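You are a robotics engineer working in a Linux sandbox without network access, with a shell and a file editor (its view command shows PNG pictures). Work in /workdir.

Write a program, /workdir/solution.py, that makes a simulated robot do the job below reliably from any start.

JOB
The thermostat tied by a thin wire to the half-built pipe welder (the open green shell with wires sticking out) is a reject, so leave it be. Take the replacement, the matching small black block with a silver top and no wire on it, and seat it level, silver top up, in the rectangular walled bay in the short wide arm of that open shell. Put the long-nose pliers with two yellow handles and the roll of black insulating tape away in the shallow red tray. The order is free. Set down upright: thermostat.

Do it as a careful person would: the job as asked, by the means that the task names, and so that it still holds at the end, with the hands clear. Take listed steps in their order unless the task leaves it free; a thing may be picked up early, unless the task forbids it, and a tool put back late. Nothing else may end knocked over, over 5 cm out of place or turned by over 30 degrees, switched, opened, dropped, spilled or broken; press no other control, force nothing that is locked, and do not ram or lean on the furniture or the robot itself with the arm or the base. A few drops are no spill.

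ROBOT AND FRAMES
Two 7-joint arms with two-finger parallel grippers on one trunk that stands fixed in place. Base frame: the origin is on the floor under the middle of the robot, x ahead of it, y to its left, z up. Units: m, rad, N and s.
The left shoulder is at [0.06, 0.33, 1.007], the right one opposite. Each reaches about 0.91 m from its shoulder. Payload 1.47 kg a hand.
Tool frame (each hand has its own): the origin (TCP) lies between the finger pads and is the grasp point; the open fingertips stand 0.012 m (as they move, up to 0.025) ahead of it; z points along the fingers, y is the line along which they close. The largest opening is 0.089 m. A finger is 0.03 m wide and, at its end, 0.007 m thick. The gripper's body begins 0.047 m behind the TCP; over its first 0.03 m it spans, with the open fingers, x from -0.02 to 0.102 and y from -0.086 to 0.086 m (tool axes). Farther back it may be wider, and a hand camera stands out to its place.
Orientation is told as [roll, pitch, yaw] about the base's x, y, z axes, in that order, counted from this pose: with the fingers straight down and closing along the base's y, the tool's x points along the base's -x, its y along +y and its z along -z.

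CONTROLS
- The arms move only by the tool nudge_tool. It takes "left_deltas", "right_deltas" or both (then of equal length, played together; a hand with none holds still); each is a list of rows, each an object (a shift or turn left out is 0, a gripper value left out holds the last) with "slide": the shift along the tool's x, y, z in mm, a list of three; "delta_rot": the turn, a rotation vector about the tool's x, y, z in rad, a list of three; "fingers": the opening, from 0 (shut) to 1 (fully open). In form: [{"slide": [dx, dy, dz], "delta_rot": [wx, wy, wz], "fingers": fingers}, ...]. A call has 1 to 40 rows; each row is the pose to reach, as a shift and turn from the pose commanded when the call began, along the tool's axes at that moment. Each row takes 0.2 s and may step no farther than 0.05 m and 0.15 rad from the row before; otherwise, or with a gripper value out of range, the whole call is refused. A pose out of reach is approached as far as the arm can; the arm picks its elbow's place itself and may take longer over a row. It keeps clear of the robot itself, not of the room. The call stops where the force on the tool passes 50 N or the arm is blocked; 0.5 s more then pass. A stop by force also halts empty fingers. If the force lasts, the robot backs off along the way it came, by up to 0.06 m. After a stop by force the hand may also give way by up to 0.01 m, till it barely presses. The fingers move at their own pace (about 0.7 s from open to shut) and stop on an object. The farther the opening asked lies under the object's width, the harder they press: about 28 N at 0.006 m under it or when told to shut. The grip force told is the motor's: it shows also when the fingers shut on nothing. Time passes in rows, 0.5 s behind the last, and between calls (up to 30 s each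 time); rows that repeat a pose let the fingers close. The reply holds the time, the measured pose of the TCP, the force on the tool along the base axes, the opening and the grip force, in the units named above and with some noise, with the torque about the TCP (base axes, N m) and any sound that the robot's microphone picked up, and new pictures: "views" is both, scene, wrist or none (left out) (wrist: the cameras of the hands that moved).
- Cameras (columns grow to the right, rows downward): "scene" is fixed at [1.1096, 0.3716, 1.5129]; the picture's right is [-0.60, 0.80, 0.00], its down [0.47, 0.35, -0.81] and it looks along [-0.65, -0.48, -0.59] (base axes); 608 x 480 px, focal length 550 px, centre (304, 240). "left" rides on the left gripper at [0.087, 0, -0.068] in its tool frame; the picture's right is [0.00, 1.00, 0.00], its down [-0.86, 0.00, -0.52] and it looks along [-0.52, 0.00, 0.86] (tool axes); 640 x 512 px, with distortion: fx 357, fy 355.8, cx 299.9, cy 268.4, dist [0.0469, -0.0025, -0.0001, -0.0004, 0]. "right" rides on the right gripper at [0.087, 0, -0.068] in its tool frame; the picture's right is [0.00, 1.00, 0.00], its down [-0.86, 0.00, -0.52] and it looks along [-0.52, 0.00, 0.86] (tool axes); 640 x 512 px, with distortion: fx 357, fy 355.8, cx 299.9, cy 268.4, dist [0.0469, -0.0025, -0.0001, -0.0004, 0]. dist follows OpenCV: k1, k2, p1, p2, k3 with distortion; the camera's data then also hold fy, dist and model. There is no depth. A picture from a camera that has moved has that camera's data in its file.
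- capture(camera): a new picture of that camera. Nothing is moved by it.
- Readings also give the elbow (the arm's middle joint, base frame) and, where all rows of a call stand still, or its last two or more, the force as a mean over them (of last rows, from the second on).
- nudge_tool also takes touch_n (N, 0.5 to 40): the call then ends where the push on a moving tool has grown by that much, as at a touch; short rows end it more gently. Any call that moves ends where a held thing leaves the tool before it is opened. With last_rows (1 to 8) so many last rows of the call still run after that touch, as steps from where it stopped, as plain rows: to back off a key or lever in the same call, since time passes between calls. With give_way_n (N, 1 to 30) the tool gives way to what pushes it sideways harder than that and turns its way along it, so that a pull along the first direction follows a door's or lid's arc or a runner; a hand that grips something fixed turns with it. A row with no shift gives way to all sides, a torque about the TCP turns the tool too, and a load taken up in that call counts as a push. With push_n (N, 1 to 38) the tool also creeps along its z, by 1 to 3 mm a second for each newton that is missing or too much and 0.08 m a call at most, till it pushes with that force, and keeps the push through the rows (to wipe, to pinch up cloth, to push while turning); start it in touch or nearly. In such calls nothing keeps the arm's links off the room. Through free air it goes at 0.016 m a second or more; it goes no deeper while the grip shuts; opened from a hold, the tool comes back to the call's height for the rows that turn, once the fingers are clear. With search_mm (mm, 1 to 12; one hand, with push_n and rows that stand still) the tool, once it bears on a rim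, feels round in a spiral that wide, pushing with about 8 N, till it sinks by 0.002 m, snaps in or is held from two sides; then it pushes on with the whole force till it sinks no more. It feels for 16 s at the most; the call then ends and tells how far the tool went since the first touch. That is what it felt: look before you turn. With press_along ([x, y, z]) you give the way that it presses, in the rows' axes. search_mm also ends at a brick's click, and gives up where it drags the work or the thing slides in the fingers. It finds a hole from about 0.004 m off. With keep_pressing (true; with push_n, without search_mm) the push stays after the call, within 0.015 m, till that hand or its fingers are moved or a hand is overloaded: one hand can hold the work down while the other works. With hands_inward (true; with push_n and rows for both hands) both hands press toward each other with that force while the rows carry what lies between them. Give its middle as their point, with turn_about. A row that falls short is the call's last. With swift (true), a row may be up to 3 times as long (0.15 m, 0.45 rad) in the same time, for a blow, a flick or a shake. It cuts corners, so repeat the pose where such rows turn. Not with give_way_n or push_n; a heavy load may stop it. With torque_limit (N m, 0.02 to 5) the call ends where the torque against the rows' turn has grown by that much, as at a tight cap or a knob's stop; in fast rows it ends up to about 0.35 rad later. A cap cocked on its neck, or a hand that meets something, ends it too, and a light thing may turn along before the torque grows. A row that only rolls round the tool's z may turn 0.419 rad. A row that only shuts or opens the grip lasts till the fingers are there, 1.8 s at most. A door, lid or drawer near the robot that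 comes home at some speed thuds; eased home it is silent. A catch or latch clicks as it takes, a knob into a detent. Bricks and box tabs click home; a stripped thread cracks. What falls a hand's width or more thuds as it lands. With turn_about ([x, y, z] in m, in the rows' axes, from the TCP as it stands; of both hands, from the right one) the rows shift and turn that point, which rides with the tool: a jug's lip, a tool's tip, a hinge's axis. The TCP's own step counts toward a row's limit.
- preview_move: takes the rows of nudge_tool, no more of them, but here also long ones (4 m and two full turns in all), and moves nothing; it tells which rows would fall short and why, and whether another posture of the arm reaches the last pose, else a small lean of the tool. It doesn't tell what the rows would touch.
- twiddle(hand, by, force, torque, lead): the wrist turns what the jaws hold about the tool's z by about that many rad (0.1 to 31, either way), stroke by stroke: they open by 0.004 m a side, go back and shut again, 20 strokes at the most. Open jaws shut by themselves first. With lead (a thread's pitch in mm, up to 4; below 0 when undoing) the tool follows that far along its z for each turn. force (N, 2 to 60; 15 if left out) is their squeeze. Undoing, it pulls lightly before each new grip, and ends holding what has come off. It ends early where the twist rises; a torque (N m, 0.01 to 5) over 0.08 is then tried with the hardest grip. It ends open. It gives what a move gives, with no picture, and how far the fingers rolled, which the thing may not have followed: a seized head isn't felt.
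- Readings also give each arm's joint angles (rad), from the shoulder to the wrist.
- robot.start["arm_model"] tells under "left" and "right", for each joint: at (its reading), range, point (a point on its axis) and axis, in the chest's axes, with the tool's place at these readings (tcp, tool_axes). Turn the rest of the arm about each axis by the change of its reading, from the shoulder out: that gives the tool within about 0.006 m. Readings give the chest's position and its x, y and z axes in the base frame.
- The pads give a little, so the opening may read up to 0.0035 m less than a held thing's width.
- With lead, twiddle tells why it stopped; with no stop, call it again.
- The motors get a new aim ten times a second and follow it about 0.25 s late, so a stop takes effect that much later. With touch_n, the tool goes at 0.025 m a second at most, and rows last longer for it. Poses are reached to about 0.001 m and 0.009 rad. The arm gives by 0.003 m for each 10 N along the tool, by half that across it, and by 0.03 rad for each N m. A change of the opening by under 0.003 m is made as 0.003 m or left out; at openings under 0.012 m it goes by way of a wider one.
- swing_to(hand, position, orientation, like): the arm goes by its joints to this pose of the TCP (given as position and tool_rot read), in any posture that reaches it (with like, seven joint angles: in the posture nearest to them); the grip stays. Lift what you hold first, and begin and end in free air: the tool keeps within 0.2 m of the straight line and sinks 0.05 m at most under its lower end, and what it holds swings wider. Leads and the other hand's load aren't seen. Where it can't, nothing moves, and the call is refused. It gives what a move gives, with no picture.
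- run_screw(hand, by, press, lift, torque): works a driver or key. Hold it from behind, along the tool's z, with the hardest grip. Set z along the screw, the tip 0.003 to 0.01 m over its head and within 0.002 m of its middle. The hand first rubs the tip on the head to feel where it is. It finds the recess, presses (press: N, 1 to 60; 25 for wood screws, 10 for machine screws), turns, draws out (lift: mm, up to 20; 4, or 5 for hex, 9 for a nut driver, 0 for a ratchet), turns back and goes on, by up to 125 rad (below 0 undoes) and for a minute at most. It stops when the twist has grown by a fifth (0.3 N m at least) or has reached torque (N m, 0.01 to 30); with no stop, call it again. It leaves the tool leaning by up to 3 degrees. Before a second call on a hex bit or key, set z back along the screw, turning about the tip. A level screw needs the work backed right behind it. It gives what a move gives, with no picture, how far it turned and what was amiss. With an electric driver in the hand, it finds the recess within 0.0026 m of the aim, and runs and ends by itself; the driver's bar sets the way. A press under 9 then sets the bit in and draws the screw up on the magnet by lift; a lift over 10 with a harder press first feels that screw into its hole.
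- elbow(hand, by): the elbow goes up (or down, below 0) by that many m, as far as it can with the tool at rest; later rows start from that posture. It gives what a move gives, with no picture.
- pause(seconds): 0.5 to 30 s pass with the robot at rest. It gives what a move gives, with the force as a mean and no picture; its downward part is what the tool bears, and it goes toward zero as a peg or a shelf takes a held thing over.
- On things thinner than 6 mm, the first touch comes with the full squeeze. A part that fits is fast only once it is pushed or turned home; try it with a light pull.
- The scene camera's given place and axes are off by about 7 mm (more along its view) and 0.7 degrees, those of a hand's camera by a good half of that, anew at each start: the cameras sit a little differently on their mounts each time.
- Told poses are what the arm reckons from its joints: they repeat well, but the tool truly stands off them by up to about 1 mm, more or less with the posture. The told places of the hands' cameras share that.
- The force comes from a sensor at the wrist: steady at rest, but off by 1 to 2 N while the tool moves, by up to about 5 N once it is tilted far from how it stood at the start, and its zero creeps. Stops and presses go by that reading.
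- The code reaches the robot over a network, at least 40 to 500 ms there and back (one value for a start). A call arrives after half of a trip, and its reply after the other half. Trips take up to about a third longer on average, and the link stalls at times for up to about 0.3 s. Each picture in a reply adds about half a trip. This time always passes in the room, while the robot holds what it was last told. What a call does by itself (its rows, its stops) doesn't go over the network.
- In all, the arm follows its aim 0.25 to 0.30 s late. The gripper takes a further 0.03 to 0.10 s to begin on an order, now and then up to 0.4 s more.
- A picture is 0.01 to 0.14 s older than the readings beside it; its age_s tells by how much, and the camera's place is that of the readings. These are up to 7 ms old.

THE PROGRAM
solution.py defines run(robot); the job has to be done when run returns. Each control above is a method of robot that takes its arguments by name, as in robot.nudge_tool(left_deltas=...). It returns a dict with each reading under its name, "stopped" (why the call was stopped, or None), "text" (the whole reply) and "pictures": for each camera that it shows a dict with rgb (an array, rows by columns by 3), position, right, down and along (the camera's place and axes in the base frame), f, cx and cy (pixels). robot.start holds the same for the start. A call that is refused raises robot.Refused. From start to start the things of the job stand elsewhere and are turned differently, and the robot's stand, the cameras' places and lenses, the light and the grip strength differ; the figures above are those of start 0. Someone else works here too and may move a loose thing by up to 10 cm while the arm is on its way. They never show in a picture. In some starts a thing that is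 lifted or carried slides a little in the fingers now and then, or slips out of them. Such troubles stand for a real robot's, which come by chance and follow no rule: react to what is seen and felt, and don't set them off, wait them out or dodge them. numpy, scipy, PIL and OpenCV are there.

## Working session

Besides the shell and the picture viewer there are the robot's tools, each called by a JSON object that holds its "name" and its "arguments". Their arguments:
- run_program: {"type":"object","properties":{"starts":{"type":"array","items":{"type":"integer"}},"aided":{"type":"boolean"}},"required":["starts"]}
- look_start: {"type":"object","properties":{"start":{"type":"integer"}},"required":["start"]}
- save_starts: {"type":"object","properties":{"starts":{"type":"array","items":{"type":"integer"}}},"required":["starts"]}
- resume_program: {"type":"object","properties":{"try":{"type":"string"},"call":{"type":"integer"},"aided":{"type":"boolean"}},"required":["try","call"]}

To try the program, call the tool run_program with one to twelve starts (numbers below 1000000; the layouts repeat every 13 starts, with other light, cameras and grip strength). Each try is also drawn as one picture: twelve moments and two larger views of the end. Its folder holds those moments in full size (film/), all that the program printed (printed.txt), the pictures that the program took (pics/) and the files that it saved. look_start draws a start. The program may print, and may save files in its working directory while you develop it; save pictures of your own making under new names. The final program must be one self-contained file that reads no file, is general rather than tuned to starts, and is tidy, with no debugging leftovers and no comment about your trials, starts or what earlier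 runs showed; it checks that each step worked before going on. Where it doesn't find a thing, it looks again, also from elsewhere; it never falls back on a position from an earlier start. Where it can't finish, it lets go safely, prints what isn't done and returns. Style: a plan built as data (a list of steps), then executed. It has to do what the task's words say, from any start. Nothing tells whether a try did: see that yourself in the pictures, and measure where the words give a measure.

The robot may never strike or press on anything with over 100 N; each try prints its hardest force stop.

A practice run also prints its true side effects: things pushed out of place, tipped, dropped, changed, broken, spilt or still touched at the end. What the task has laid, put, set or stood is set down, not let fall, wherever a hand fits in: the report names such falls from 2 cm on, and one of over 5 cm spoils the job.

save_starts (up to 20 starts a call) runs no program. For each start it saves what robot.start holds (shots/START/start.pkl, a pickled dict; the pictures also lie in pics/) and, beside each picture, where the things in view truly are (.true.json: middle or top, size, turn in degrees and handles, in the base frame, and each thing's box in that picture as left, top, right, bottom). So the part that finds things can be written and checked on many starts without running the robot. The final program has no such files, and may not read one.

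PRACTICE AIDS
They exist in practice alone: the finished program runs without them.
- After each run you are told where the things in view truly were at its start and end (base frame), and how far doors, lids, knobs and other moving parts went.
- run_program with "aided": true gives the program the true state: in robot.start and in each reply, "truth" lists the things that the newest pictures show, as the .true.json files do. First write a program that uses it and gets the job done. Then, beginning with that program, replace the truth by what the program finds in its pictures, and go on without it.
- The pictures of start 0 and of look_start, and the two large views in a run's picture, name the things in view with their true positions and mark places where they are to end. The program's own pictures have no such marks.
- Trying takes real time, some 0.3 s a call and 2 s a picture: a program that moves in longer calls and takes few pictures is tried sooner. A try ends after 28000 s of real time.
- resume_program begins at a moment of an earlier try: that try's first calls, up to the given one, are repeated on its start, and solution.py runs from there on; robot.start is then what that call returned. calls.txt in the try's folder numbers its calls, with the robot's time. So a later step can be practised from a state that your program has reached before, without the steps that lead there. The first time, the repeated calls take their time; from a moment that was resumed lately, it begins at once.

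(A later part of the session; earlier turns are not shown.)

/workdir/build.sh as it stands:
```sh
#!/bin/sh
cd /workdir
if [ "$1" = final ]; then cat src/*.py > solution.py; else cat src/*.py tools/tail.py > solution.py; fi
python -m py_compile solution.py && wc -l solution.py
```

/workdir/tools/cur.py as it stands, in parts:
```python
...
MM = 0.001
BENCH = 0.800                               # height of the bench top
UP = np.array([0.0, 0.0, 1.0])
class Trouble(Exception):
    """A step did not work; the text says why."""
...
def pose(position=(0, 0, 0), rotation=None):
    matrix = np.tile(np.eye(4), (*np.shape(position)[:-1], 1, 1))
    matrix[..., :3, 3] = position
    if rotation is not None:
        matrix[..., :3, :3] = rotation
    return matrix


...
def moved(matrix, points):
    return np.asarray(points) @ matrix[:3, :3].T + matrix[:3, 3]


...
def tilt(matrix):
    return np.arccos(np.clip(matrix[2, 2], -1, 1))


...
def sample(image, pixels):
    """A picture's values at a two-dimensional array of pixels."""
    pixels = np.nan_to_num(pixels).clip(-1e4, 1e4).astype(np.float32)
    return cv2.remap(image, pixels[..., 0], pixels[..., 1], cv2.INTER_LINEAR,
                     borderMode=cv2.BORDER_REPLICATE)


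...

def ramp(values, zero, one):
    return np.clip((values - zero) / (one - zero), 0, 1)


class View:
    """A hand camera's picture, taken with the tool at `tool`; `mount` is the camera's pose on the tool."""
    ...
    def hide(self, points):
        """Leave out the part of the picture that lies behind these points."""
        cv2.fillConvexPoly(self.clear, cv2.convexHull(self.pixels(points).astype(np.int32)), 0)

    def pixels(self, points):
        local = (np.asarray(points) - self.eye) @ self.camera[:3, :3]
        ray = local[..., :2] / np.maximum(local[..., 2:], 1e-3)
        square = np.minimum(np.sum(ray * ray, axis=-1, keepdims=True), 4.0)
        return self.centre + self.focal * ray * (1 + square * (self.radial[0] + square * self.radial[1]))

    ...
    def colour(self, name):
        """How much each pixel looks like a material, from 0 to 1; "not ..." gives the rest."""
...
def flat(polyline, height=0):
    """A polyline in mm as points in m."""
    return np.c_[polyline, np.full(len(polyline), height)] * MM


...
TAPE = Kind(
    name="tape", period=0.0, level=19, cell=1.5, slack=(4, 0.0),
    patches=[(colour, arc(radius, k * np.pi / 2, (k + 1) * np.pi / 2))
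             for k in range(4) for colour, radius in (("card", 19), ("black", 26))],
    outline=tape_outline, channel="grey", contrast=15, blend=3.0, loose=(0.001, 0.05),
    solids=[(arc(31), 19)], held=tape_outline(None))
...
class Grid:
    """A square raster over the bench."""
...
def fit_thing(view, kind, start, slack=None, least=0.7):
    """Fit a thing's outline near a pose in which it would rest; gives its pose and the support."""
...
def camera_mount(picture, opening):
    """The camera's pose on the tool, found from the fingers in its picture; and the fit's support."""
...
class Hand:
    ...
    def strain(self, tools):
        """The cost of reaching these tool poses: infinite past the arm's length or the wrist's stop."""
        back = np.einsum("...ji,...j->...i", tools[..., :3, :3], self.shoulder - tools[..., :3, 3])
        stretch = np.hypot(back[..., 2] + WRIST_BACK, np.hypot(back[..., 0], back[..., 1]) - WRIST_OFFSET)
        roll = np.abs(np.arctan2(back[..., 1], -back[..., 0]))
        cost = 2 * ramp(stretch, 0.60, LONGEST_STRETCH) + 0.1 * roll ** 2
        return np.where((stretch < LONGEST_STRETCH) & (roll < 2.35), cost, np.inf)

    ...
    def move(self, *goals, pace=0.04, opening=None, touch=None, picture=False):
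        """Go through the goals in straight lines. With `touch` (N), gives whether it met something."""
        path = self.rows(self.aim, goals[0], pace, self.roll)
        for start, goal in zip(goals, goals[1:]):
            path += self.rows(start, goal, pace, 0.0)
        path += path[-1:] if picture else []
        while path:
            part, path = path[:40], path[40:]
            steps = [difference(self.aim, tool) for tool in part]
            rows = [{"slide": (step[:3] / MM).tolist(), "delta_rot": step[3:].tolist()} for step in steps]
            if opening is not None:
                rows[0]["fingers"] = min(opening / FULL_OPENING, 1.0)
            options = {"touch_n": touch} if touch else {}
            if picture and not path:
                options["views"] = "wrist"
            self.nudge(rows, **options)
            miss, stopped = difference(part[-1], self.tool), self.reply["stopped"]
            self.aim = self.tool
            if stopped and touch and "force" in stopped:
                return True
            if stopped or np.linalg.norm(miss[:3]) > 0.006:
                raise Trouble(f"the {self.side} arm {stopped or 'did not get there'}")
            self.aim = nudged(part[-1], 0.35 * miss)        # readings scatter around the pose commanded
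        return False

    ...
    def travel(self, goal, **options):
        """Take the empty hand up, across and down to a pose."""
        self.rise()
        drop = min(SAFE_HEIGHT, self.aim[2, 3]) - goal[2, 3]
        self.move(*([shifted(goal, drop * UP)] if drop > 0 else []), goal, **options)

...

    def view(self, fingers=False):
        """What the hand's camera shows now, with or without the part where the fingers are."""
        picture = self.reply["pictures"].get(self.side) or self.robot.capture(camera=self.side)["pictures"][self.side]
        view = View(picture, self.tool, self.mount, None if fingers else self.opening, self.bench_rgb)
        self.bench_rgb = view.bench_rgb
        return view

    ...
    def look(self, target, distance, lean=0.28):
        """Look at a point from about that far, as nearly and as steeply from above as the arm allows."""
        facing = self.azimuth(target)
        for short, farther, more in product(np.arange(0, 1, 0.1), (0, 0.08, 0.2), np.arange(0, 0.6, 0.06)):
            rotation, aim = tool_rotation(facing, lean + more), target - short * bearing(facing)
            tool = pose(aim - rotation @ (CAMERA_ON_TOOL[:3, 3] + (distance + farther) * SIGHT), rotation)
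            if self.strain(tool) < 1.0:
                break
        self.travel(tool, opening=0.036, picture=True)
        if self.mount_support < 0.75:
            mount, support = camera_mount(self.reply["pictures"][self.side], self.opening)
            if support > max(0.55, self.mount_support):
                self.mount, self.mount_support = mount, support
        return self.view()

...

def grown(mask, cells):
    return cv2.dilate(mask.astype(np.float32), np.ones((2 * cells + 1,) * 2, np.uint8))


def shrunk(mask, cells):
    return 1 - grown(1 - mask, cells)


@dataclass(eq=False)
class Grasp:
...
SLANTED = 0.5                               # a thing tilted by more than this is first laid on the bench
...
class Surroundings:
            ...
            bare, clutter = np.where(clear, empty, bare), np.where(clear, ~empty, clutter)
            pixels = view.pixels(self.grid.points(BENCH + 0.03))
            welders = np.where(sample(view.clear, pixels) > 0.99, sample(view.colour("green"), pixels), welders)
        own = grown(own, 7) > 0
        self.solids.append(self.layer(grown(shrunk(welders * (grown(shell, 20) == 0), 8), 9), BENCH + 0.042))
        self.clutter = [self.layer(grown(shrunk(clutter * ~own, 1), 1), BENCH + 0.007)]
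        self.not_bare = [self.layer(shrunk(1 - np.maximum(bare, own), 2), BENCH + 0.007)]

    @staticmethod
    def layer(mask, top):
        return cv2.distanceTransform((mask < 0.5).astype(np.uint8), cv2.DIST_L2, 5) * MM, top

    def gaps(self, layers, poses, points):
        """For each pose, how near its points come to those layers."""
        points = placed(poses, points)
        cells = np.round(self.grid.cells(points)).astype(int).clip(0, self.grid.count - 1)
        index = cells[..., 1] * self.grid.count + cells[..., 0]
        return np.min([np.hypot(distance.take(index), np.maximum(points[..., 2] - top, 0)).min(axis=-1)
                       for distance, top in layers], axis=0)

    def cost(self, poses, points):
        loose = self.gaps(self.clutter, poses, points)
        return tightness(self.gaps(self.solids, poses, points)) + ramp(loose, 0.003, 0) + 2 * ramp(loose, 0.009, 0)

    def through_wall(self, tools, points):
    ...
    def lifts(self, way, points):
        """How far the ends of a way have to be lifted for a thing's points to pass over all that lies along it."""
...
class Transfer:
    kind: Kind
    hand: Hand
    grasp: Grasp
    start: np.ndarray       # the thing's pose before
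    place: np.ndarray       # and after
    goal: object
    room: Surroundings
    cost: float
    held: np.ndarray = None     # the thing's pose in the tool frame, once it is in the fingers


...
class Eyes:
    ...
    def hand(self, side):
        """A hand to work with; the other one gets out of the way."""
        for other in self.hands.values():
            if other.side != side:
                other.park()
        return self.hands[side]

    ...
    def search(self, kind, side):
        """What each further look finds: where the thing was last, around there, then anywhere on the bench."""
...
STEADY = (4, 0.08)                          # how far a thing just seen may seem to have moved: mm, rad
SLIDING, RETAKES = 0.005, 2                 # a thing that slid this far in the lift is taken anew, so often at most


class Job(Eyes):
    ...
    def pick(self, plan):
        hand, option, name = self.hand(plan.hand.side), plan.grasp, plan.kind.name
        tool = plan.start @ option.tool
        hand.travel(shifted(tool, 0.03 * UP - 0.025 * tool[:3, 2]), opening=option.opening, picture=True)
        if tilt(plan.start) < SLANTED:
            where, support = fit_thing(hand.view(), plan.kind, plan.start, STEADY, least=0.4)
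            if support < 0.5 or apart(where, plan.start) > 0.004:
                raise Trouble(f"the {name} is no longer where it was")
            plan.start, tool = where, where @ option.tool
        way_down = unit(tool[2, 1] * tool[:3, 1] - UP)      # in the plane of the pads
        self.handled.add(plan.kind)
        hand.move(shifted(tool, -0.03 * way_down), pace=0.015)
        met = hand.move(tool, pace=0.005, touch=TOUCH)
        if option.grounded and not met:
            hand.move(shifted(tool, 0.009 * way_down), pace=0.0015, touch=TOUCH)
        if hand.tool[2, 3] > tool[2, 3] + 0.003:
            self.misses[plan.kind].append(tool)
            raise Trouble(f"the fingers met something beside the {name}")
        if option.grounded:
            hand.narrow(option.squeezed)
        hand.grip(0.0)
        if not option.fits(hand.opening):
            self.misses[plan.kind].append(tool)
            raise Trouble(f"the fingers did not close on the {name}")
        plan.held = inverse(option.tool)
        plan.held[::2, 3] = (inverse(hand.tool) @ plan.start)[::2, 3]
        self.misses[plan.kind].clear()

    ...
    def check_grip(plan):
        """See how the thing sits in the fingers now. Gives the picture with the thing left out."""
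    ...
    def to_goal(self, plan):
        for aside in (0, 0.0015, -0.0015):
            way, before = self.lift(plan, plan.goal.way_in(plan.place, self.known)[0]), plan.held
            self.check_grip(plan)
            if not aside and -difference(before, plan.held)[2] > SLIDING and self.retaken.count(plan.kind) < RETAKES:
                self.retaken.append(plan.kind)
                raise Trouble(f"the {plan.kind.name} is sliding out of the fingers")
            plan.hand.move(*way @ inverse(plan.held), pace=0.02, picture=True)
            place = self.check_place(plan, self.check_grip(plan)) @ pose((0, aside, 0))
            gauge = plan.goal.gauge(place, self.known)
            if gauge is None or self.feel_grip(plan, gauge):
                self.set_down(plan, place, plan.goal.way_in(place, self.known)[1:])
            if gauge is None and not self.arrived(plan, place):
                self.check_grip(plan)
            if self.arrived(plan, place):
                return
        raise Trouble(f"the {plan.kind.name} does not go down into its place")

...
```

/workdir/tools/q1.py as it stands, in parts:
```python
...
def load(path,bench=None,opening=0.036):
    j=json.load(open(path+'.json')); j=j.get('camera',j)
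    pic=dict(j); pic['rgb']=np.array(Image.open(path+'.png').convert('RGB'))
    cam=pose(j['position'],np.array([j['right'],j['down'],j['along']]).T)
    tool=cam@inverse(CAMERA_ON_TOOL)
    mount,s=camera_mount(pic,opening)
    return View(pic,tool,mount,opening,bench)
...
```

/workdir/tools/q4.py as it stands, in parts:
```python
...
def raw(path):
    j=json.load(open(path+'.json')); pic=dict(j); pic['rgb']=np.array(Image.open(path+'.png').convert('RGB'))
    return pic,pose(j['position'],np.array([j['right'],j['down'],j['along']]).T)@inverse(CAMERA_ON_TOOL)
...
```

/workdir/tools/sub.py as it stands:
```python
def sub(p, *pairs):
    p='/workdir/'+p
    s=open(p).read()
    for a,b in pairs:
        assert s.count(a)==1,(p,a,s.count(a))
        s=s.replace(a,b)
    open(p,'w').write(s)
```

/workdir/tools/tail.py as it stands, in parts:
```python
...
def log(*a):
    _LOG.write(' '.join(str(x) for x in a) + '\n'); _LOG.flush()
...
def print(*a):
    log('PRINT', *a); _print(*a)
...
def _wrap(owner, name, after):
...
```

```bash
cd /workdir && cat src/10_geometry.py && sed -n 150,289p src/30_things.py
```

```text
"""Seat the spare thermostat in the pipe welder's bay; put pliers and tape in the red tray.

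Things are found by matching their shapes in the hand cameras' pictures. Grasps and places
are chosen by checking the gripper's shape and the arm's reach against what was seen.
Lengths are in m and angles in rad; a pose is a 4 x 4 matrix in the base frame.
"""
from dataclasses import dataclass, replace
from itertools import product

import cv2
import numpy as np
from scipy.spatial.transform import Rotation

MM = 0.001
BENCH = 0.800                               # height of the bench top
UP = np.array([0.0, 0.0, 1.0])


class Trouble(Exception):
    """A step did not work; the text says why."""


# ---------------------------------------------------------------- poses

def turn(vector):
    return Rotation.from_rotvec(vector).as_matrix()


def pose(position=(0, 0, 0), rotation=None):
    matrix = np.tile(np.eye(4), (*np.shape(position)[:-1], 1, 1))
    matrix[..., :3, 3] = position
    if rotation is not None:
        matrix[..., :3, :3] = rotation
    return matrix


def flat_pose(x, y, z, yaw):
    return pose((x, y, z), turn(yaw * UP))


def shifted(matrix, shift):
    return pose(matrix[:3, 3] + shift, matrix[:3, :3])


def moved(matrix, points):
    return np.asarray(points) @ matrix[:3, :3].T + matrix[:3, 3]


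def placed(poses, points):
    """The points as they lie at each of the poses."""
    return points @ np.swapaxes(poses[..., :3, :3], -1, -2) + poses[..., None, :3, 3]


def inverse(matrix):
    return np.linalg.inv(matrix)


def nudged(matrix, change):
    """A pose shifted and turned about its own origin, along its own axes."""
    return matrix @ pose(change[..., :3], turn(change[..., 3:]))


def difference(start, end):
    """The shift and turn that nudge one pose into the other."""
    offset = inverse(start) @ end
    return np.r_[offset[:3, 3], Rotation.from_matrix(offset[:3, :3]).as_rotvec()]


def heading(matrix):
    return np.arctan2(matrix[1, 0], matrix[0, 0])


def tilt(matrix):
    return np.arccos(np.clip(matrix[2, 2], -1, 1))


def on_bench(matrix):
    return flat_pose(*matrix[:2, 3], BENCH, heading(matrix))


def apart(a, b):
    """Distance between two poses as seen from above."""
    return np.linalg.norm(a[:2, 3] - b[:2, 3])


def wrapped(angle, period=2 * np.pi):
    return (angle + period / 2) % period - period / 2


def unit(vectors):
    return vectors / (np.linalg.norm(vectors, axis=-1, keepdims=True) + 1e-12)


def bearing(angle):
    return np.array([np.cos(angle), np.sin(angle), 0.0])


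    def __init__(self, centre, half, cell):
        self.cell, self.count = cell, 2 * int(np.ceil(half / cell)) + 1
        self.corner = np.asarray(centre[:2]) - cell * (self.count // 2)

    def blank(self):
        return np.zeros((self.count, self.count), np.float32)

    def points(self, height):
        x, y = np.meshgrid(*(self.corner[:, None] + self.cell * np.arange(self.count)))
        return np.stack([x, y, np.full(x.shape, height)], axis=-1)

    def cells(self, points):
        return (points[..., :2] - self.corner) / self.cell

    def drawn(self, corners):
        """A polygon as a mask."""
        return cv2.fillPoly(self.blank(), [np.round(16 * self.cells(corners)).astype(np.int32)], 1, shift=4)


@dataclass(eq=False)
class Sighting:
    pose: np.ndarray
    likeness: float         # how well the colours match, 0 to 1
    support: float          # share of the outline that lies on edges

    @property
    def quality(self):
        return self.likeness * self.support


def likely_places(view, kind, centre, radius, count):
    """The best matches of a thing's top view within `radius`: pairs of pose and likeness."""
    patches = [(colour, spaced(polyline, 10) / kind.cell) for colour, polyline in kind.patches]
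    rim = int(max(np.linalg.norm(spots, axis=1).max() for _, spots in patches)) + 1
    grid = Grid(centre, radius + rim * kind.cell * MM, kind.cell * MM)
    points = grid.points(BENCH + kind.level * MM)
    pixels, size = view.pixels(points), grid.count - 2 * rim
    clear = sample(view.clear, pixels)
    unseen = {colour: 0.7 if "not" in colour else 0.3 for colour, _ in patches}
    maps = {colour: blur(clear * sample(view.colour(colour), pixels) + (1 - clear) * guess, 0.5)
            for colour, guess in unseen.items()}
    yaws = np.linspace(0, kind.period, max(1, round(kind.period * rim / 2.5)), endpoint=False)
    scores = np.ones((len(yaws), size, size), np.float32)
    for score, yaw in zip(scores, yaws):
        for colour, spots in patches:
            offsets = np.round(spots @ turn(yaw * UP)[:2, :2].T).astype(int) + rim
            score *= sum(maps[colour][y:y + size, x:x + size] for x, y in offsets) / len(offsets)
    points = points[rim:-rim, rim:-rim]
    best = scores.max(axis=0) ** (1 / len(patches)) * (np.linalg.norm(points[..., :2] - centre[:2], axis=-1) <= radius)
    places = []
    while len(places) < count and best.max() > max([0.45] + [likeness - 0.2 for _, likeness in places]):
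        row, column = np.unravel_index(best.argmax(), best.shape)
        yaw = yaws[scores[:, row, column].argmax()]
        places.append((flat_pose(*points[row, column, :2], BENCH, yaw), best[row, column]))
        cv2.circle(best, (int(column), int(row)), round(0.025 / grid.cell), 0, -1)
    return places


def shots_of(views, kind, where, origin=(0, 0, 0)):
    """For each view: the channel in which a thing shows, and its outline from there, counted from `origin`."""
    return [(view, view.channel(kind.channel), counted_from(kind.outline(moved(inverse(where), view.eye) / MM), origin))
            for view in views]


def counted_from(outline, origin):
    return outline - np.r_[origin, np.zeros(7)]


def rough_fits(shots, kind, poses):
    coarse = [(view, blur(image, 1.0), outline[::2]) for view, image, outline in shots]
    return ranked(coarse, poses, 3 * kind.contrast, kind.blend * MM)


def fine_fit(shots, kind, start, prior, spread, least=0.7):
    width = kind.blend * shots[0][0].scale(start[:3, 3])
    reaches = np.round(np.geomspace(max(3, width), 2, 3)).astype(int)
    return fit_outline(shots, start, prior, spread, reaches, kind.contrast, max(1.5, width), least)


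def fit_thing(view, kind, start, slack=None, least=0.7):
    """Fit a thing's outline near a pose in which it would rest; gives its pose and the support."""
    shots = shots_of([view], kind, start)
    (shift, swing), step = slack or kind.slack, min(kind.blend, 2.5) * 0.8 * MM
    count = int(np.ceil(swing * np.linalg.norm(shots[0][2][:, :2], axis=1).max() / step)) if kind.period else 0
    turns = np.outer(np.arange(-count, count + 1) * swing / max(count, 1), UP)
    start = rough_fits(shots, kind, poses_around(start, (shift * MM, shift * MM, 0), step, turns))[0]
    height, lean = kind.loose
    spread, ray = (0.01, 0.01, height, lean, lean, 0.2 if kind.period else 1e-4), view.eye - start[:3, 3]
    propped = [shifted(start, rise * ray / ray[2]) for rise in np.arange(0, 2.5 * height, 0.004)]
    return max((fine_fit(shots_of([view], kind, where), kind, where, start, spread, least) for where in propped),
               key=lambda fit: fit[1])


def fit_aslant(views, kind, level):
    """Fit a thing that may rest on something, at any slant; `level` is its pose as the first view suggests it."""
    middle = kind.outline(UP)[:, :3].mean(axis=0)
    centre, shots = level @ pose(middle), shots_of(views, kind, level, middle)
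    ray = views[0].eye - centre[:3, 3]
    heights = np.array([shifted(centre, height * ray / ray[2]) for height in np.arange(-0.02, 0.04, 0.002)])
    spread = np.array([0.003, 0.003, 0.003, 0.25, 0.25, 0.2 if kind.period else 1e-4])
    fits = []
    for slant in product(np.linspace(-0.6, 0.6, 9), np.linspace(-0.6, 0.6, 9), [0]):
        if np.linalg.norm(slant) < 0.63:
            start = rough_fits(shots, kind, heights @ pose(rotation=turn(slant)))[0]
            fits.append(fine_fit(shots_of(views, kind, start @ pose(-middle), middle), kind, start, start, spread))
    where, support = max(fits, key=lambda fit: fit[1] - 0.1 * tilt(fit[0]))
    return where @ pose(-middle), support


def fit_held(view, kind, expected, pads):
    """Fit a thing in the fingers, which may have slid down and turned about `pads` (in its own frame)."""
    shots, prior = [(view, view.channel(kind.channel), counted_from(kind.held, pads))], expected @ pose(pads)
    turns = np.outer(np.arange(-0.6, 0.61, 0.05), (0, 1, 0))
    slid = rough_fits(shots, kind, poses_around(prior @ pose(-0.01 * UP), (0, 0, 0.012), MM, turns))[0]
    fits = [fine_fit(shots, kind, start, prior, (0.0003, 0.0007, 0.005, 0.005, pitch, 0.05))
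            for start, pitch in ((prior, 0.03), (slid, 0.15))]
    where, support = fits[1] if fits[1][1] > fits[0][1] + 0.1 else fits[0]
    return where @ pose(-pads), support


def sightings(view, kind, centre, radius, count, settled):
    """Everything like that thing within `radius` of `centre`, the best first."""
    found = []
    for start, likeness in likely_places(view, kind, np.asarray(centre), radius, count):
        where, support = fit_thing(view, kind, settled(start))
        found.append(Sighting(where, likeness, support))
    return sorted(found, key=lambda sighting: -sighting.quality)


def wire_strength(view, where):
    """How brightly the best thin line shows that leads away from a thermostat."""
    grey = np.log(view.channel("grey") + 8)
    ridges = blur(cv2.morphologyEx(grey, cv2.MORPH_TOPHAT, np.ones((5, 5), np.uint8)), 0.6)
    rays = np.array([bearing(angle) for angle in np.linspace(0, 2 * np.pi, 360, endpoint=False)])
    points = np.arange(0.022, 0.04, 0.0005)[:, None, None] * rays + 0.016 * UP
    best = np.full(len(rays), np.inf)
    for ring in sample(ridges, view.pixels(moved(where, points))):
        best = np.minimum(np.max([np.roll(best, step) for step in (-1, 0, 1)], axis=0), ring)
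    return best.max()
```

```bash
cd /workdir && cat > /tmp/e.py <<'EOF'
import sys; sys.path.insert(0,'tools')
from sub import sub
sub('src/10_geometry.py',
 ('from dataclasses import dataclass, replace\n', 'from contextlib import suppress\nfrom dataclasses import dataclass, replace\n'),
 ('''    """A step did not work; the text says why."""
''', '''    """A step did not work; the text says why."""


class FellShort(Trouble):
    """An arm could not reach the pose it was sent to."""
'''))
sub('src/60_planning.py',
 ('''def grown(mask, cells):
    return cv2.dilate(mask.astype(np.float32), np.ones((2 * cells + 1,) * 2, np.uint8))


def shrunk(mask, cells):
    return 1 - grown(1 - mask, cells)


''', ''),
 ('''    held: np.ndarray = None     # the thing's pose in the tool frame, once it is in the fingers
''', '''    seen: View = None           # the last picture before the hand took hold
    held: np.ndarray = None     # the thing's pose in the tool frame, once it is in the fingers
'''))
sub('src/20_views.py',
 ('''def ramp(values, zero, one):''', '''def grown(mask, cells):
    return cv2.dilate(mask.astype(np.float32), np.ones((2 * cells + 1,) * 2, np.uint8))


def shrunk(mask, cells):
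    return 1 - grown(1 - mask, cells)


def ramp(values, zero, one):'''))
sub('src/30_things.py',
 ('''    return best.max()
''', '''    return best.max()


def raised_cord(before, after, where):
    """How much black cord (mm²) a picture shows around a place, where an earlier one showed none."""
    points = Grid(where[:3, 3], 0.11, MM).points(BENCH + 0.003)
    earlier, later = before.pixels(points), after.pixels(points)
    shown = sample(before.clear, earlier) * sample(after.clear, later) > 0.99
    black = (sample(after.colour("dark"), later) > 0.4) * (sample(after.colour("vivid"), later) < 0.5)
    thin = black * (1 - grown(shrunk(black, 7), 9))
    return np.sum(thin * shrunk(shown, 5) * shrunk(sample(before.colour("dark"), earlier) < 0.2, 3))
'''))
sub('src/50_hand.py',
 ('''            if stopped or np.linalg.norm(miss[:3]) > 0.006:
                raise Trouble(f"the {self.side} arm {stopped or 'did not get there'}")
''', '''            if stopped:
                raise Trouble(f"the {self.side} arm {stopped}")
            if np.linalg.norm(miss[:3]) > 0.006:
                raise FellShort(f"the {self.side} arm did not get there")
'''),
 ('''    def view(self, fingers=False):
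        """What the hand's camera shows now, with or without the part where the fingers are."""
        picture = self.reply["pictures"].get(self.side) or self.robot.capture(camera=self.side)["pictures"][self.side]
        view = View(picture, self.tool,''', '''    def picture(self):
        return self.reply["pictures"].get(self.side) or self.robot.capture(camera=self.side)["pictures"][self.side]

    def view(self, fingers=False):
        """What the hand's camera shows now, with or without the part where the fingers are."""
        view = View(self.picture(), self.tool,'''),
 ('''        self.travel(tool, opening=0.036, picture=True)
        if self.mount_support < 0.75:
            mount, support = camera_mount(self.reply["pictures"][self.side], self.opening)
''', '''        with suppress(FellShort):
            self.travel(tool, opening=0.036, picture=True)
        if self.mount_support < 0.75:
            mount, support = camera_mount(self.picture(), self.opening)
'''))
sub('src/70_job.py',
 ('''SLIDING, RETAKES = 0.005, 2                 # a thing that slid this far in the lift is taken anew, so often at most
''', '''SLIDING, RETAKES = 0.005, 2                 # a thing that slid this far in the lift is taken anew, so often at most
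CAUGHT, SHEDDING = 110, 0.16                # mm² of cord that came up with the tape; the further lift that sheds it
'''),
 ('''        if tilt(plan.start) < SLANTED:
            where, support = fit_thing(hand.view(), plan.kind,''', '''        plan.seen = hand.view()
        if tilt(plan.start) < SLANTED:
            where, support = fit_thing(plan.seen, plan.kind,'''),
 ('''    @staticmethod
    def set_down(plan, place, way):''', '''    @staticmethod
    def shed_cord(hand):
        """Go straight up, as far as needed or in reach, so that a cord caught on the thing falls back."""
        tools = pose(np.outer(np.arange(0, SHEDDING + MM, 0.01), UP)) @ hand.aim
        with suppress(FellShort):
            hand.move(tools[np.argmax(np.cumsum(hand.strain(tools) < 1.5))], pace=0.008)

    @staticmethod
    def set_down(plan, place, way):'''),
 ('''            self.check_grip(plan)
            if not aside and -difference''', '''            view = self.check_grip(plan)
            if not aside and -difference'''),
 ('''                raise Trouble(f"the {plan.kind.name} is sliding out of the fingers")
''', '''                raise Trouble(f"the {plan.kind.name} is sliding out of the fingers")
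            if not aside and plan.kind is TAPE and raised_cord(plan.seen, view, plan.start) > CAUGHT:
                self.shed_cord(plan.hand)
                way = way[1:]
'''))
EOF
python /tmp/e.py && cat >> tools/tail.py <<'EOF'
_wrap(globals(), 'raised_cord', lambda r, dt, *a: log(f'    CORD {r:.0f}'))
EOF
./build.sh && cat src/*.py > tools/cur.py && cat > tools/q6.py <<'EOF'
from q4 import *
def two(x):
    name,a,b,mount,bench,st,where,op,oh=x; kind=TAPE
    pa,ta=raw(a); pb,tb=raw(b); va=View(pa,ta,mount,op,bench); vb=View(pb,tb,mount,oh,bench)
    for polygon,height in kind.solids: vb.hide(moved(where,np.vstack([flat(polygon),flat(polygon,height)])))
    return (int(raised_cord(va,vb,st)),b[5:],int(re.search(r'start(\d+)',b)[1])%13)
if __name__=='__main__':
    r=[x for x in pickle.load(open('tools/lifts.pkl','rb')) if x[0]=='tape']
    with Pool(4) as p: s=p.map(two,r)
    for x in sorted(s,reverse=True)[:20]: print(x)
    print([x for x in s if x[2]==8])
EOF
head -5 tools/q1.py; python tools/q6.py
```

```text
1873 solution.py
from cur import *
import json,time
from PIL import Image
def load(path,bench=None,opening=0.036):
    j=json.load(open(path+'.json')); j=j.get('camera',j)
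(414, '047_start515/pics/052_right', 8)
(354, '057_start528/pics/043_right', 8)
(332, '039_start314/pics/016_right', 2)
(327, '061_start541/pics/043_right', 8)
(289, '061_start541/pics/064_right', 8)
(280, '043_start424/pics/049_right', 8)
(236, '039_start323/pics/013_right', 11)
(205, '034_start311/pics/284_right', 12)
(127, '043_start424/pics/068_right', 8)
(102, '043_start435/pics/042_right', 6)
(82, '043_start424/pics/088_right', 8)
(80, '061_start544/pics/053_right', 11)
(79, '044_start440/pics/042_right', 11)
(78, '027_start217/pics/185_right', 9)
(72, '047_start513/pics/042_right', 6)
(58, '057_start531/pics/043_right', 11)
(42, '057_start528/pics/064_right', 8)
(30, '027_start216/pics/042_right', 8)
(29, '034_start310/pics/043_right', 11)
(28, '043_start421/pics/071_right', 5)
[(30, '027_start216/pics/042_right', 8), (280, '043_start424/pics/049_right', 8), (127, '043_start424/pics/068_right', 8), (82, '043_start424/pics/088_right', 8), (4, '043_start424/pics/153_right', 8), (2, '044_start437/pics/053_right', 8), (414, '047_start515/pics/052_right', 8), (0, '047_start515/pics/071_right', 8), (354, '057_start528/pics/043_right', 8), (42, '057_start528/pics/064_right', 8), (0, '057_start528/pics/083_right', 8), (327, '061_start541/pics/043_right', 8), (289, '061_start541/pics/064_right', 8), (0, '061_start541/pics/085_right', 8)]
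```

```bash
cd /workdir && ./build.sh && grep -n "shed_cord\|raised_cord\|FellShort" solution.py
```

```text
1873 solution.py
24:class FellShort(Trouble):
618:def raised_cord(before, after, where):
861:                raise FellShort(f"the {self.side} arm did not get there")
926:        with suppress(FellShort):
1658:    def shed_cord(hand):
1661:        with suppress(FellShort):
1698:            if not aside and plan.kind is TAPE and raised_cord(plan.seen, view, plan.start) > CAUGHT:
1699:                self.shed_cord(plan.hand)
1873:_wrap(globals(), 'raised_cord', lambda r, dt, *a: log(f'    CORD {r:.0f}'))
```

{"name": "run_program", "arguments": {"starts": [554,567,580,593]}}

```text
start 554: the program ran to its end; ended at 310 s after 125 calls; force stops 0; side effects: long-nose pliers was let fall 4 cm into its place; picture: runs/063_start554/film.png
truly, at the start (base frame, m): spare thermostat middle [0.578, -0.063, 0.815], turned 166.0 degrees; thermostat bay of the half-built welder top [0.582, 0.179, 0.802], turned -73.0 degrees; long-nose pliers middle [0.642, -0.128, 0.805], turned -178.0 degrees; thermostat tray middle [0.779, -0.251, 0.819], turned -79.0 degrees; insulating tape middle [0.62, -0.349, 0.81], turned 102.0 degrees; long-nose pliers moving arm middle [0.615, -0.15, 0.805], turned to 0.0 degrees (shut 0.0, open -14.0); finished welder flex middle [0.709, -0.395, 0.807]
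truly, at the end (base frame, m): spare thermostat middle [0.581, 0.18, 0.817], turned 103.0 degrees; thermostat bay of the half-built welder top [0.582, 0.179, 0.802], turned -73.0 degrees; long-nose pliers middle [0.773, -0.23, 0.81], turned -141.0 degrees; thermostat tray middle [0.777, -0.255, 0.816], turned -77.0 degrees; insulating tape middle [0.822, -0.252, 0.814], turned 65.0 degrees; taped sheet of dot stickers middle [0.537, 0.36, 0.768], its own corners [[0.527, 0.38, 0.748], [0.527, 0.34, 0.748], [0.548, 0.34, 0.788], [0.548, 0.38, 0.788]], 53% lying open; steel stand foot middle [0.622, 0.373, 0.809], turned -63.0 degrees; bubble wrap middle [0.588, 0.272, 0.82], its own corners [[0.592, 0.319, 0.817], [0.612, 0.245, 0.827], [0.63, 0.233, 0.826], [0.6, 0.315, 0.809]], 44% lying open; rubber band middle [0.591, 0.245, 0.822]; wide sleeve middle [0.643, 0.344, 0.801], turned -33.0 degrees; solder wire middle [0.694, 0.375, 0.82]; bossed heat sink middle [0.683, 0.374, 0.809], turned 45.0 degrees; taped sheet of dot stickers middle [0.532, 0.255, 0.754], its own corners [[0.518, 0.29, 0.72], [0.518, 0.22, 0.72], [0.548, 0.22, 0.788], [0.548, 0.29, 0.788]], 46% lying open; half-built pipe welder middle [0.589, 0.172, 0.82], turned -73.0 degrees; short lead sleeve middle [0.619, 0.205, 0.829], turned -23.0 degrees; finished welder flex middle [0.709, -0.397, 0.805]
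truly, parts that move: long-nose pliers moving arm turns from 0 (shut) to -14 (open) degrees: 0 at the start, -14 to 0 on the way, 0 at the end
put the long-nose pliers in the red tray: the right arm stopped in row 6 (right hand): the held thing left the tool; the commanded pose is now the measured one; looking again
put the long-nose pliers in the red tray: the right arm stopped in row 3 (right hand): the held thing left the tool; the commanded pose is now the measured one; looking again
put the long-nose pliers in the red tray: the right arm stopped in row 3 (right hand): the held thing left the tool; the commanded pose is now the measured one; looking again
put the long-nose pliers in the red tray: the right arm stopped in row 3 (right hand): the held thing left the tool; the commanded pose is now the measured one; looking again
put the long-nose pliers in the red tray: the fingers did not close on the pair of pliers; looking again
put the long-nose pliers in the red tray: the right arm stopped in row 10 (right hand): the held thing left the tool; the commanded pose is now the measured one; looking again
done: seat the spare thermostat in the shell's bay
done: put the insulating tape in the red tray
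done: put the long-nose pliers in the red tray
done: leave the red tray where it stood

start 567: the program ran to its end; ended at 363 s after 132 calls; force stops 0; side effects: none; picture: runs/063_start567/film.png
truly, at the start (base frame, m): spare thermostat middle [0.578, -0.063, 0.815], turned 166.0 degrees; thermostat bay of the half-built welder top [0.582, 0.179, 0.802], turned -73.0 degrees; long-nose pliers middle [0.642, -0.128, 0.805], turned -178.0 degrees; thermostat tray middle [0.779, -0.251, 0.819], turned -79.0 degrees; insulating tape middle [0.62, -0.349, 0.81], turned 102.0 degrees; long-nose pliers moving arm middle [0.615, -0.15, 0.805], turned to 0.0 degrees (shut 0.0, open -14.0); cord brown core middle [0.611, 0.157, 0.822]; short red lamp lead middle [0.614, 0.197, 0.826]; half-built pipe welder middle [0.589, 0.172, 0.82], turned -73.0 degrees; rubber band middle [0.591, 0.245, 0.822]; short lead sleeve middle [0.619, 0.205, 0.829], turned -23.0 degrees; bubble wrap middle [0.588, 0.272, 0.82], its own corners [[0.592, 0.319, 0.817], [0.612, 0.245, 0.827], [0.63, 0.233, 0.826], [0.6, 0.315, 0.809]], 44% lying open; long red lamp lead middle [0.652, 0.166, 0.825]; cord blue core middle [0.659, 0.147, 0.823]; splice sleeve middle [0.668, 0.163, 0.827], turned -23.0 degrees; thermostat capillary middle [0.653, 0.213, 0.823]
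truly, at the end (base frame, m): spare thermostat middle [0.581, 0.18, 0.817], turned 104.0 degrees; thermostat bay of the half-built welder top [0.582, 0.179, 0.802], turned -73.0 degrees; long-nose pliers middle [0.767, -0.255, 0.809], turned 164.0 degrees; thermostat tray middle [0.766, -0.258, 0.815], turned -73.0 degrees; insulating tape middle [0.814, -0.238, 0.814], turned 22.0 degrees; rubber band middle [0.586, 0.471, 0.814]; bubble wrap middle [0.594, 0.446, 0.813], its own corners [[0.598, 0.401, 0.819], [0.562, 0.469, 0.822], [0.555, 0.464, 0.808], [0.592, 0.401, 0.808]], 39% lying open; wrapped heating plate middle [0.595, 0.454, 0.811], turned 118.0 degrees; taped sheet of dot stickers middle [0.537, 0.36, 0.768], its own corners [[0.527, 0.38, 0.748], [0.527, 0.34, 0.748], [0.548, 0.34, 0.788], [0.548, 0.38, 0.788]], 53% lying open; steel stand foot middle [0.622, 0.373, 0.809], turned -63.0 degrees; bubble wrap middle [0.588, 0.272, 0.82], its own corners [[0.592, 0.319, 0.817], [0.612, 0.245, 0.827], [0.63, 0.233, 0.826], [0.6, 0.315, 0.809]], 44% lying open; flat heat sink middle [0.65, 0.485, 0.808], turned 45.0 degrees; bare heating plate middle [0.615, 0.6, 0.809], turned -4.0 degrees; rubber band middle [0.591, 0.245, 0.822]; flat heat sink middle [0.668, 0.408, 0.808], turned 36.0 degrees; wide sleeve middle [0.643, 0.344, 0.801], turned -33.0 degrees
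truly, parts that move: long-nose pliers moving arm turns from 0 (shut) to -14 (open) degrees: 0 at the start, -14 to 0 on the way, 0 at the end; finished welder dial turns from 0 (shut) to 240 (open) degrees: 0 at the start, 0 to 0 on the way, 0 at the end
put the insulating tape in the red tray: the tray is no longer where it was; looking again
put the long-nose pliers in the red tray: the tray is no longer where it was; looking again
done: seat the spare thermostat in the shell's bay
done: put the insulating tape in the red tray
done: put the long-nose pliers in the red tray
done: leave the red tray where it stood

start 580: the program ran to its end; ended at 340 s after 118 calls; force stops 0; side effects: none; picture: runs/063_start580/film.png
truly, at the start (base frame, m): spare thermostat middle [0.578, -0.063, 0.815], turned 166.0 degrees; thermostat bay of the half-built welder top [0.582, 0.179, 0.802], turned -73.0 degrees; long-nose pliers middle [0.642, -0.128, 0.805], turned -178.0 degrees; thermostat tray middle [0.779, -0.251, 0.819], turned -79.0 degrees; insulating tape middle [0.62, -0.349, 0.81], turned 102.0 degrees; cord brown core middle [0.611, 0.157, 0.822]; half-built pipe welder middle [0.589, 0.172, 0.82], turned -73.0 degrees; short red lamp lead middle [0.614, 0.197, 0.826]; rubber band middle [0.591, 0.245, 0.822]; short lead sleeve middle [0.619, 0.205, 0.829], turned -23.0 degrees; bubble wrap middle [0.588, 0.272, 0.82], its own corners [[0.592, 0.319, 0.817], [0.612, 0.245, 0.827], [0.63, 0.233, 0.826], [0.6, 0.315, 0.809]], 44% lying open; long red lamp lead middle [0.652, 0.166, 0.825]; cord blue core middle [0.659, 0.147, 0.823]; taped sheet of dot stickers middle [0.532, 0.255, 0.754], its own corners [[0.518, 0.29, 0.72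], [0.518, 0.22, 0.72], [0.548, 0.22, 0.788], [0.548, 0.29, 0.788]], 46% lying open; splice sleeve middle [0.668, 0.163, 0.827], turned -23.0 degrees; thermostat capillary middle [0.653, 0.213, 0.823]
truly, at the end (base frame, m): spare thermostat middle [0.581, 0.179, 0.817], turned 104.0 degrees; thermostat bay of the half-built welder top [0.582, 0.179, 0.802], turned -73.0 degrees; long-nose pliers middle [0.784, -0.25, 0.812], turned 162.0 degrees; thermostat tray middle [0.781, -0.248, 0.818], turned -78.0 degrees; insulating tape middle [0.811, -0.219, 0.815], turned 58.0 degrees; rubber band middle [0.586, 0.471, 0.814]; bubble wrap middle [0.594, 0.446, 0.813], its own corners [[0.598, 0.401, 0.819], [0.562, 0.469, 0.822], [0.555, 0.464, 0.808], [0.592, 0.401, 0.808]], 39% lying open; wrapped heating plate middle [0.595, 0.454, 0.811], turned 118.0 degrees; taped sheet of dot stickers middle [0.537, 0.36, 0.768], its own corners [[0.527, 0.38, 0.748], [0.527, 0.34, 0.748], [0.548, 0.34, 0.788], [0.548, 0.38, 0.788]], 53% lying open; steel stand foot middle [0.622, 0.373, 0.809], turned -63.0 degrees; bubble wrap middle [0.588, 0.272, 0.82], its own corners [[0.592, 0.319, 0.817], [0.612, 0.245, 0.827], [0.63, 0.233, 0.826], [0.6, 0.315, 0.809]], 44% lying open; flat heat sink middle [0.65, 0.485, 0.808], turned 45.0 degrees; bare heating plate middle [0.615, 0.6, 0.809], turned -4.0 degrees; rubber band middle [0.591, 0.245, 0.822]; flat heat sink middle [0.668, 0.408, 0.808], turned 36.0 degrees; smoothing paddle middle [0.666, 0.424, 0.82], turned 44.0 degrees
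truly, parts that move: long-nose pliers moving arm turns from 0 (shut) to -14 (open) degrees: 0 at the start, -14 to 0 on the way, 0 at the end
seat the spare thermostat in the shell's bay: the thermostat is no longer where it was; looking again
put the insulating tape in the red tray: the tray is no longer where it was; looking again
done: seat the spare thermostat in the shell's bay
done: put the insulating tape in the red tray
done: put the long-nose pliers in the red tray
done: leave the red tray where it stood

start 593: the program ran to its end; ended at 292 s after 100 calls; force stops 0; side effects: none; picture: runs/063_start593/film.png
truly, at the start (base frame, m): spare thermostat middle [0.578, -0.063, 0.815], turned 166.0 degrees; thermostat bay of the half-built welder top [0.582, 0.179, 0.802], turned -73.0 degrees; long-nose pliers middle [0.642, -0.128, 0.805], turned -178.0 degrees; thermostat tray middle [0.779, -0.251, 0.819], turned -79.0 degrees; insulating tape middle [0.62, -0.349, 0.81], turned 102.0 degrees; cord brown core middle [0.611, 0.157, 0.822]; short red lamp lead middle [0.614, 0.197, 0.826]; half-built pipe welder middle [0.589, 0.172, 0.82], turned -73.0 degrees; rubber band middle [0.591, 0.245, 0.822]; short lead sleeve middle [0.619, 0.205, 0.829], turned -23.0 degrees; bubble wrap middle [0.588, 0.272, 0.82], its own corners [[0.592, 0.319, 0.817], [0.612, 0.245, 0.827], [0.63, 0.233, 0.826], [0.6, 0.315, 0.809]], 44% lying open; long red lamp lead middle [0.652, 0.166, 0.825]; cord blue core middle [0.659, 0.147, 0.823]; long-nose pliers moving arm middle [0.615, -0.15, 0.805], turned to 0.0 degrees (shut 0.0, open -14.0); splice sleeve middle [0.668, 0.163, 0.827], turned -23.0 degrees; taped sheet of dot stickers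 middle [0.532, 0.255, 0.754], its own corners [[0.518, 0.29, 0.72], [0.518, 0.22, 0.72], [0.548, 0.22, 0.788], [0.548, 0.29, 0.788]], 46% lying open
truly, at the end (base frame, m): spare thermostat middle [0.581, 0.18, 0.817], turned 103.0 degrees; thermostat bay of the half-built welder top [0.582, 0.179, 0.802], turned -73.0 degrees; long-nose pliers middle [0.771, -0.258, 0.809], turned 162.0 degrees; thermostat tray middle [0.765, -0.255, 0.816], turned -78.0 degrees; insulating tape middle [0.798, -0.231, 0.814], turned 68.0 degrees; rubber band middle [0.586, 0.471, 0.814]; bubble wrap middle [0.594, 0.446, 0.813], its own corners [[0.598, 0.401, 0.819], [0.562, 0.469, 0.822], [0.555, 0.464, 0.808], [0.592, 0.401, 0.808]], 39% lying open; wrapped heating plate middle [0.595, 0.454, 0.811], turned 118.0 degrees; taped sheet of dot stickers middle [0.537, 0.36, 0.768], its own corners [[0.527, 0.38, 0.748], [0.527, 0.34, 0.748], [0.548, 0.34, 0.788], [0.548, 0.38, 0.788]], 53% lying open; steel stand foot middle [0.622, 0.373, 0.809], turned -63.0 degrees; bubble wrap middle [0.588, 0.272, 0.82], its own corners [[0.592, 0.319, 0.817], [0.612, 0.245, 0.827], [0.63, 0.233, 0.826], [0.6, 0.315, 0.809]], 44% lying open; flat heat sink middle [0.65, 0.485, 0.808], turned 45.0 degrees; bare heating plate middle [0.615, 0.6, 0.809], turned -4.0 degrees; rubber band middle [0.591, 0.245, 0.822]; flat heat sink middle [0.668, 0.408, 0.808], turned 36.0 degrees; wide sleeve middle [0.643, 0.344, 0.801], turned -33.0 degrees
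truly, parts that move: long-nose pliers moving arm turns from 0 (shut) to -14 (open) degrees: 0 at the start, -14 to 0 on the way, 0 at the end
put the insulating tape in the red tray: the tray is no longer where it was; looking again
done: seat the spare thermostat in the shell's bay
done: put the insulating tape in the red tray
done: put the long-nose pliers in the red tray
done: leave the red tray where it stood
```

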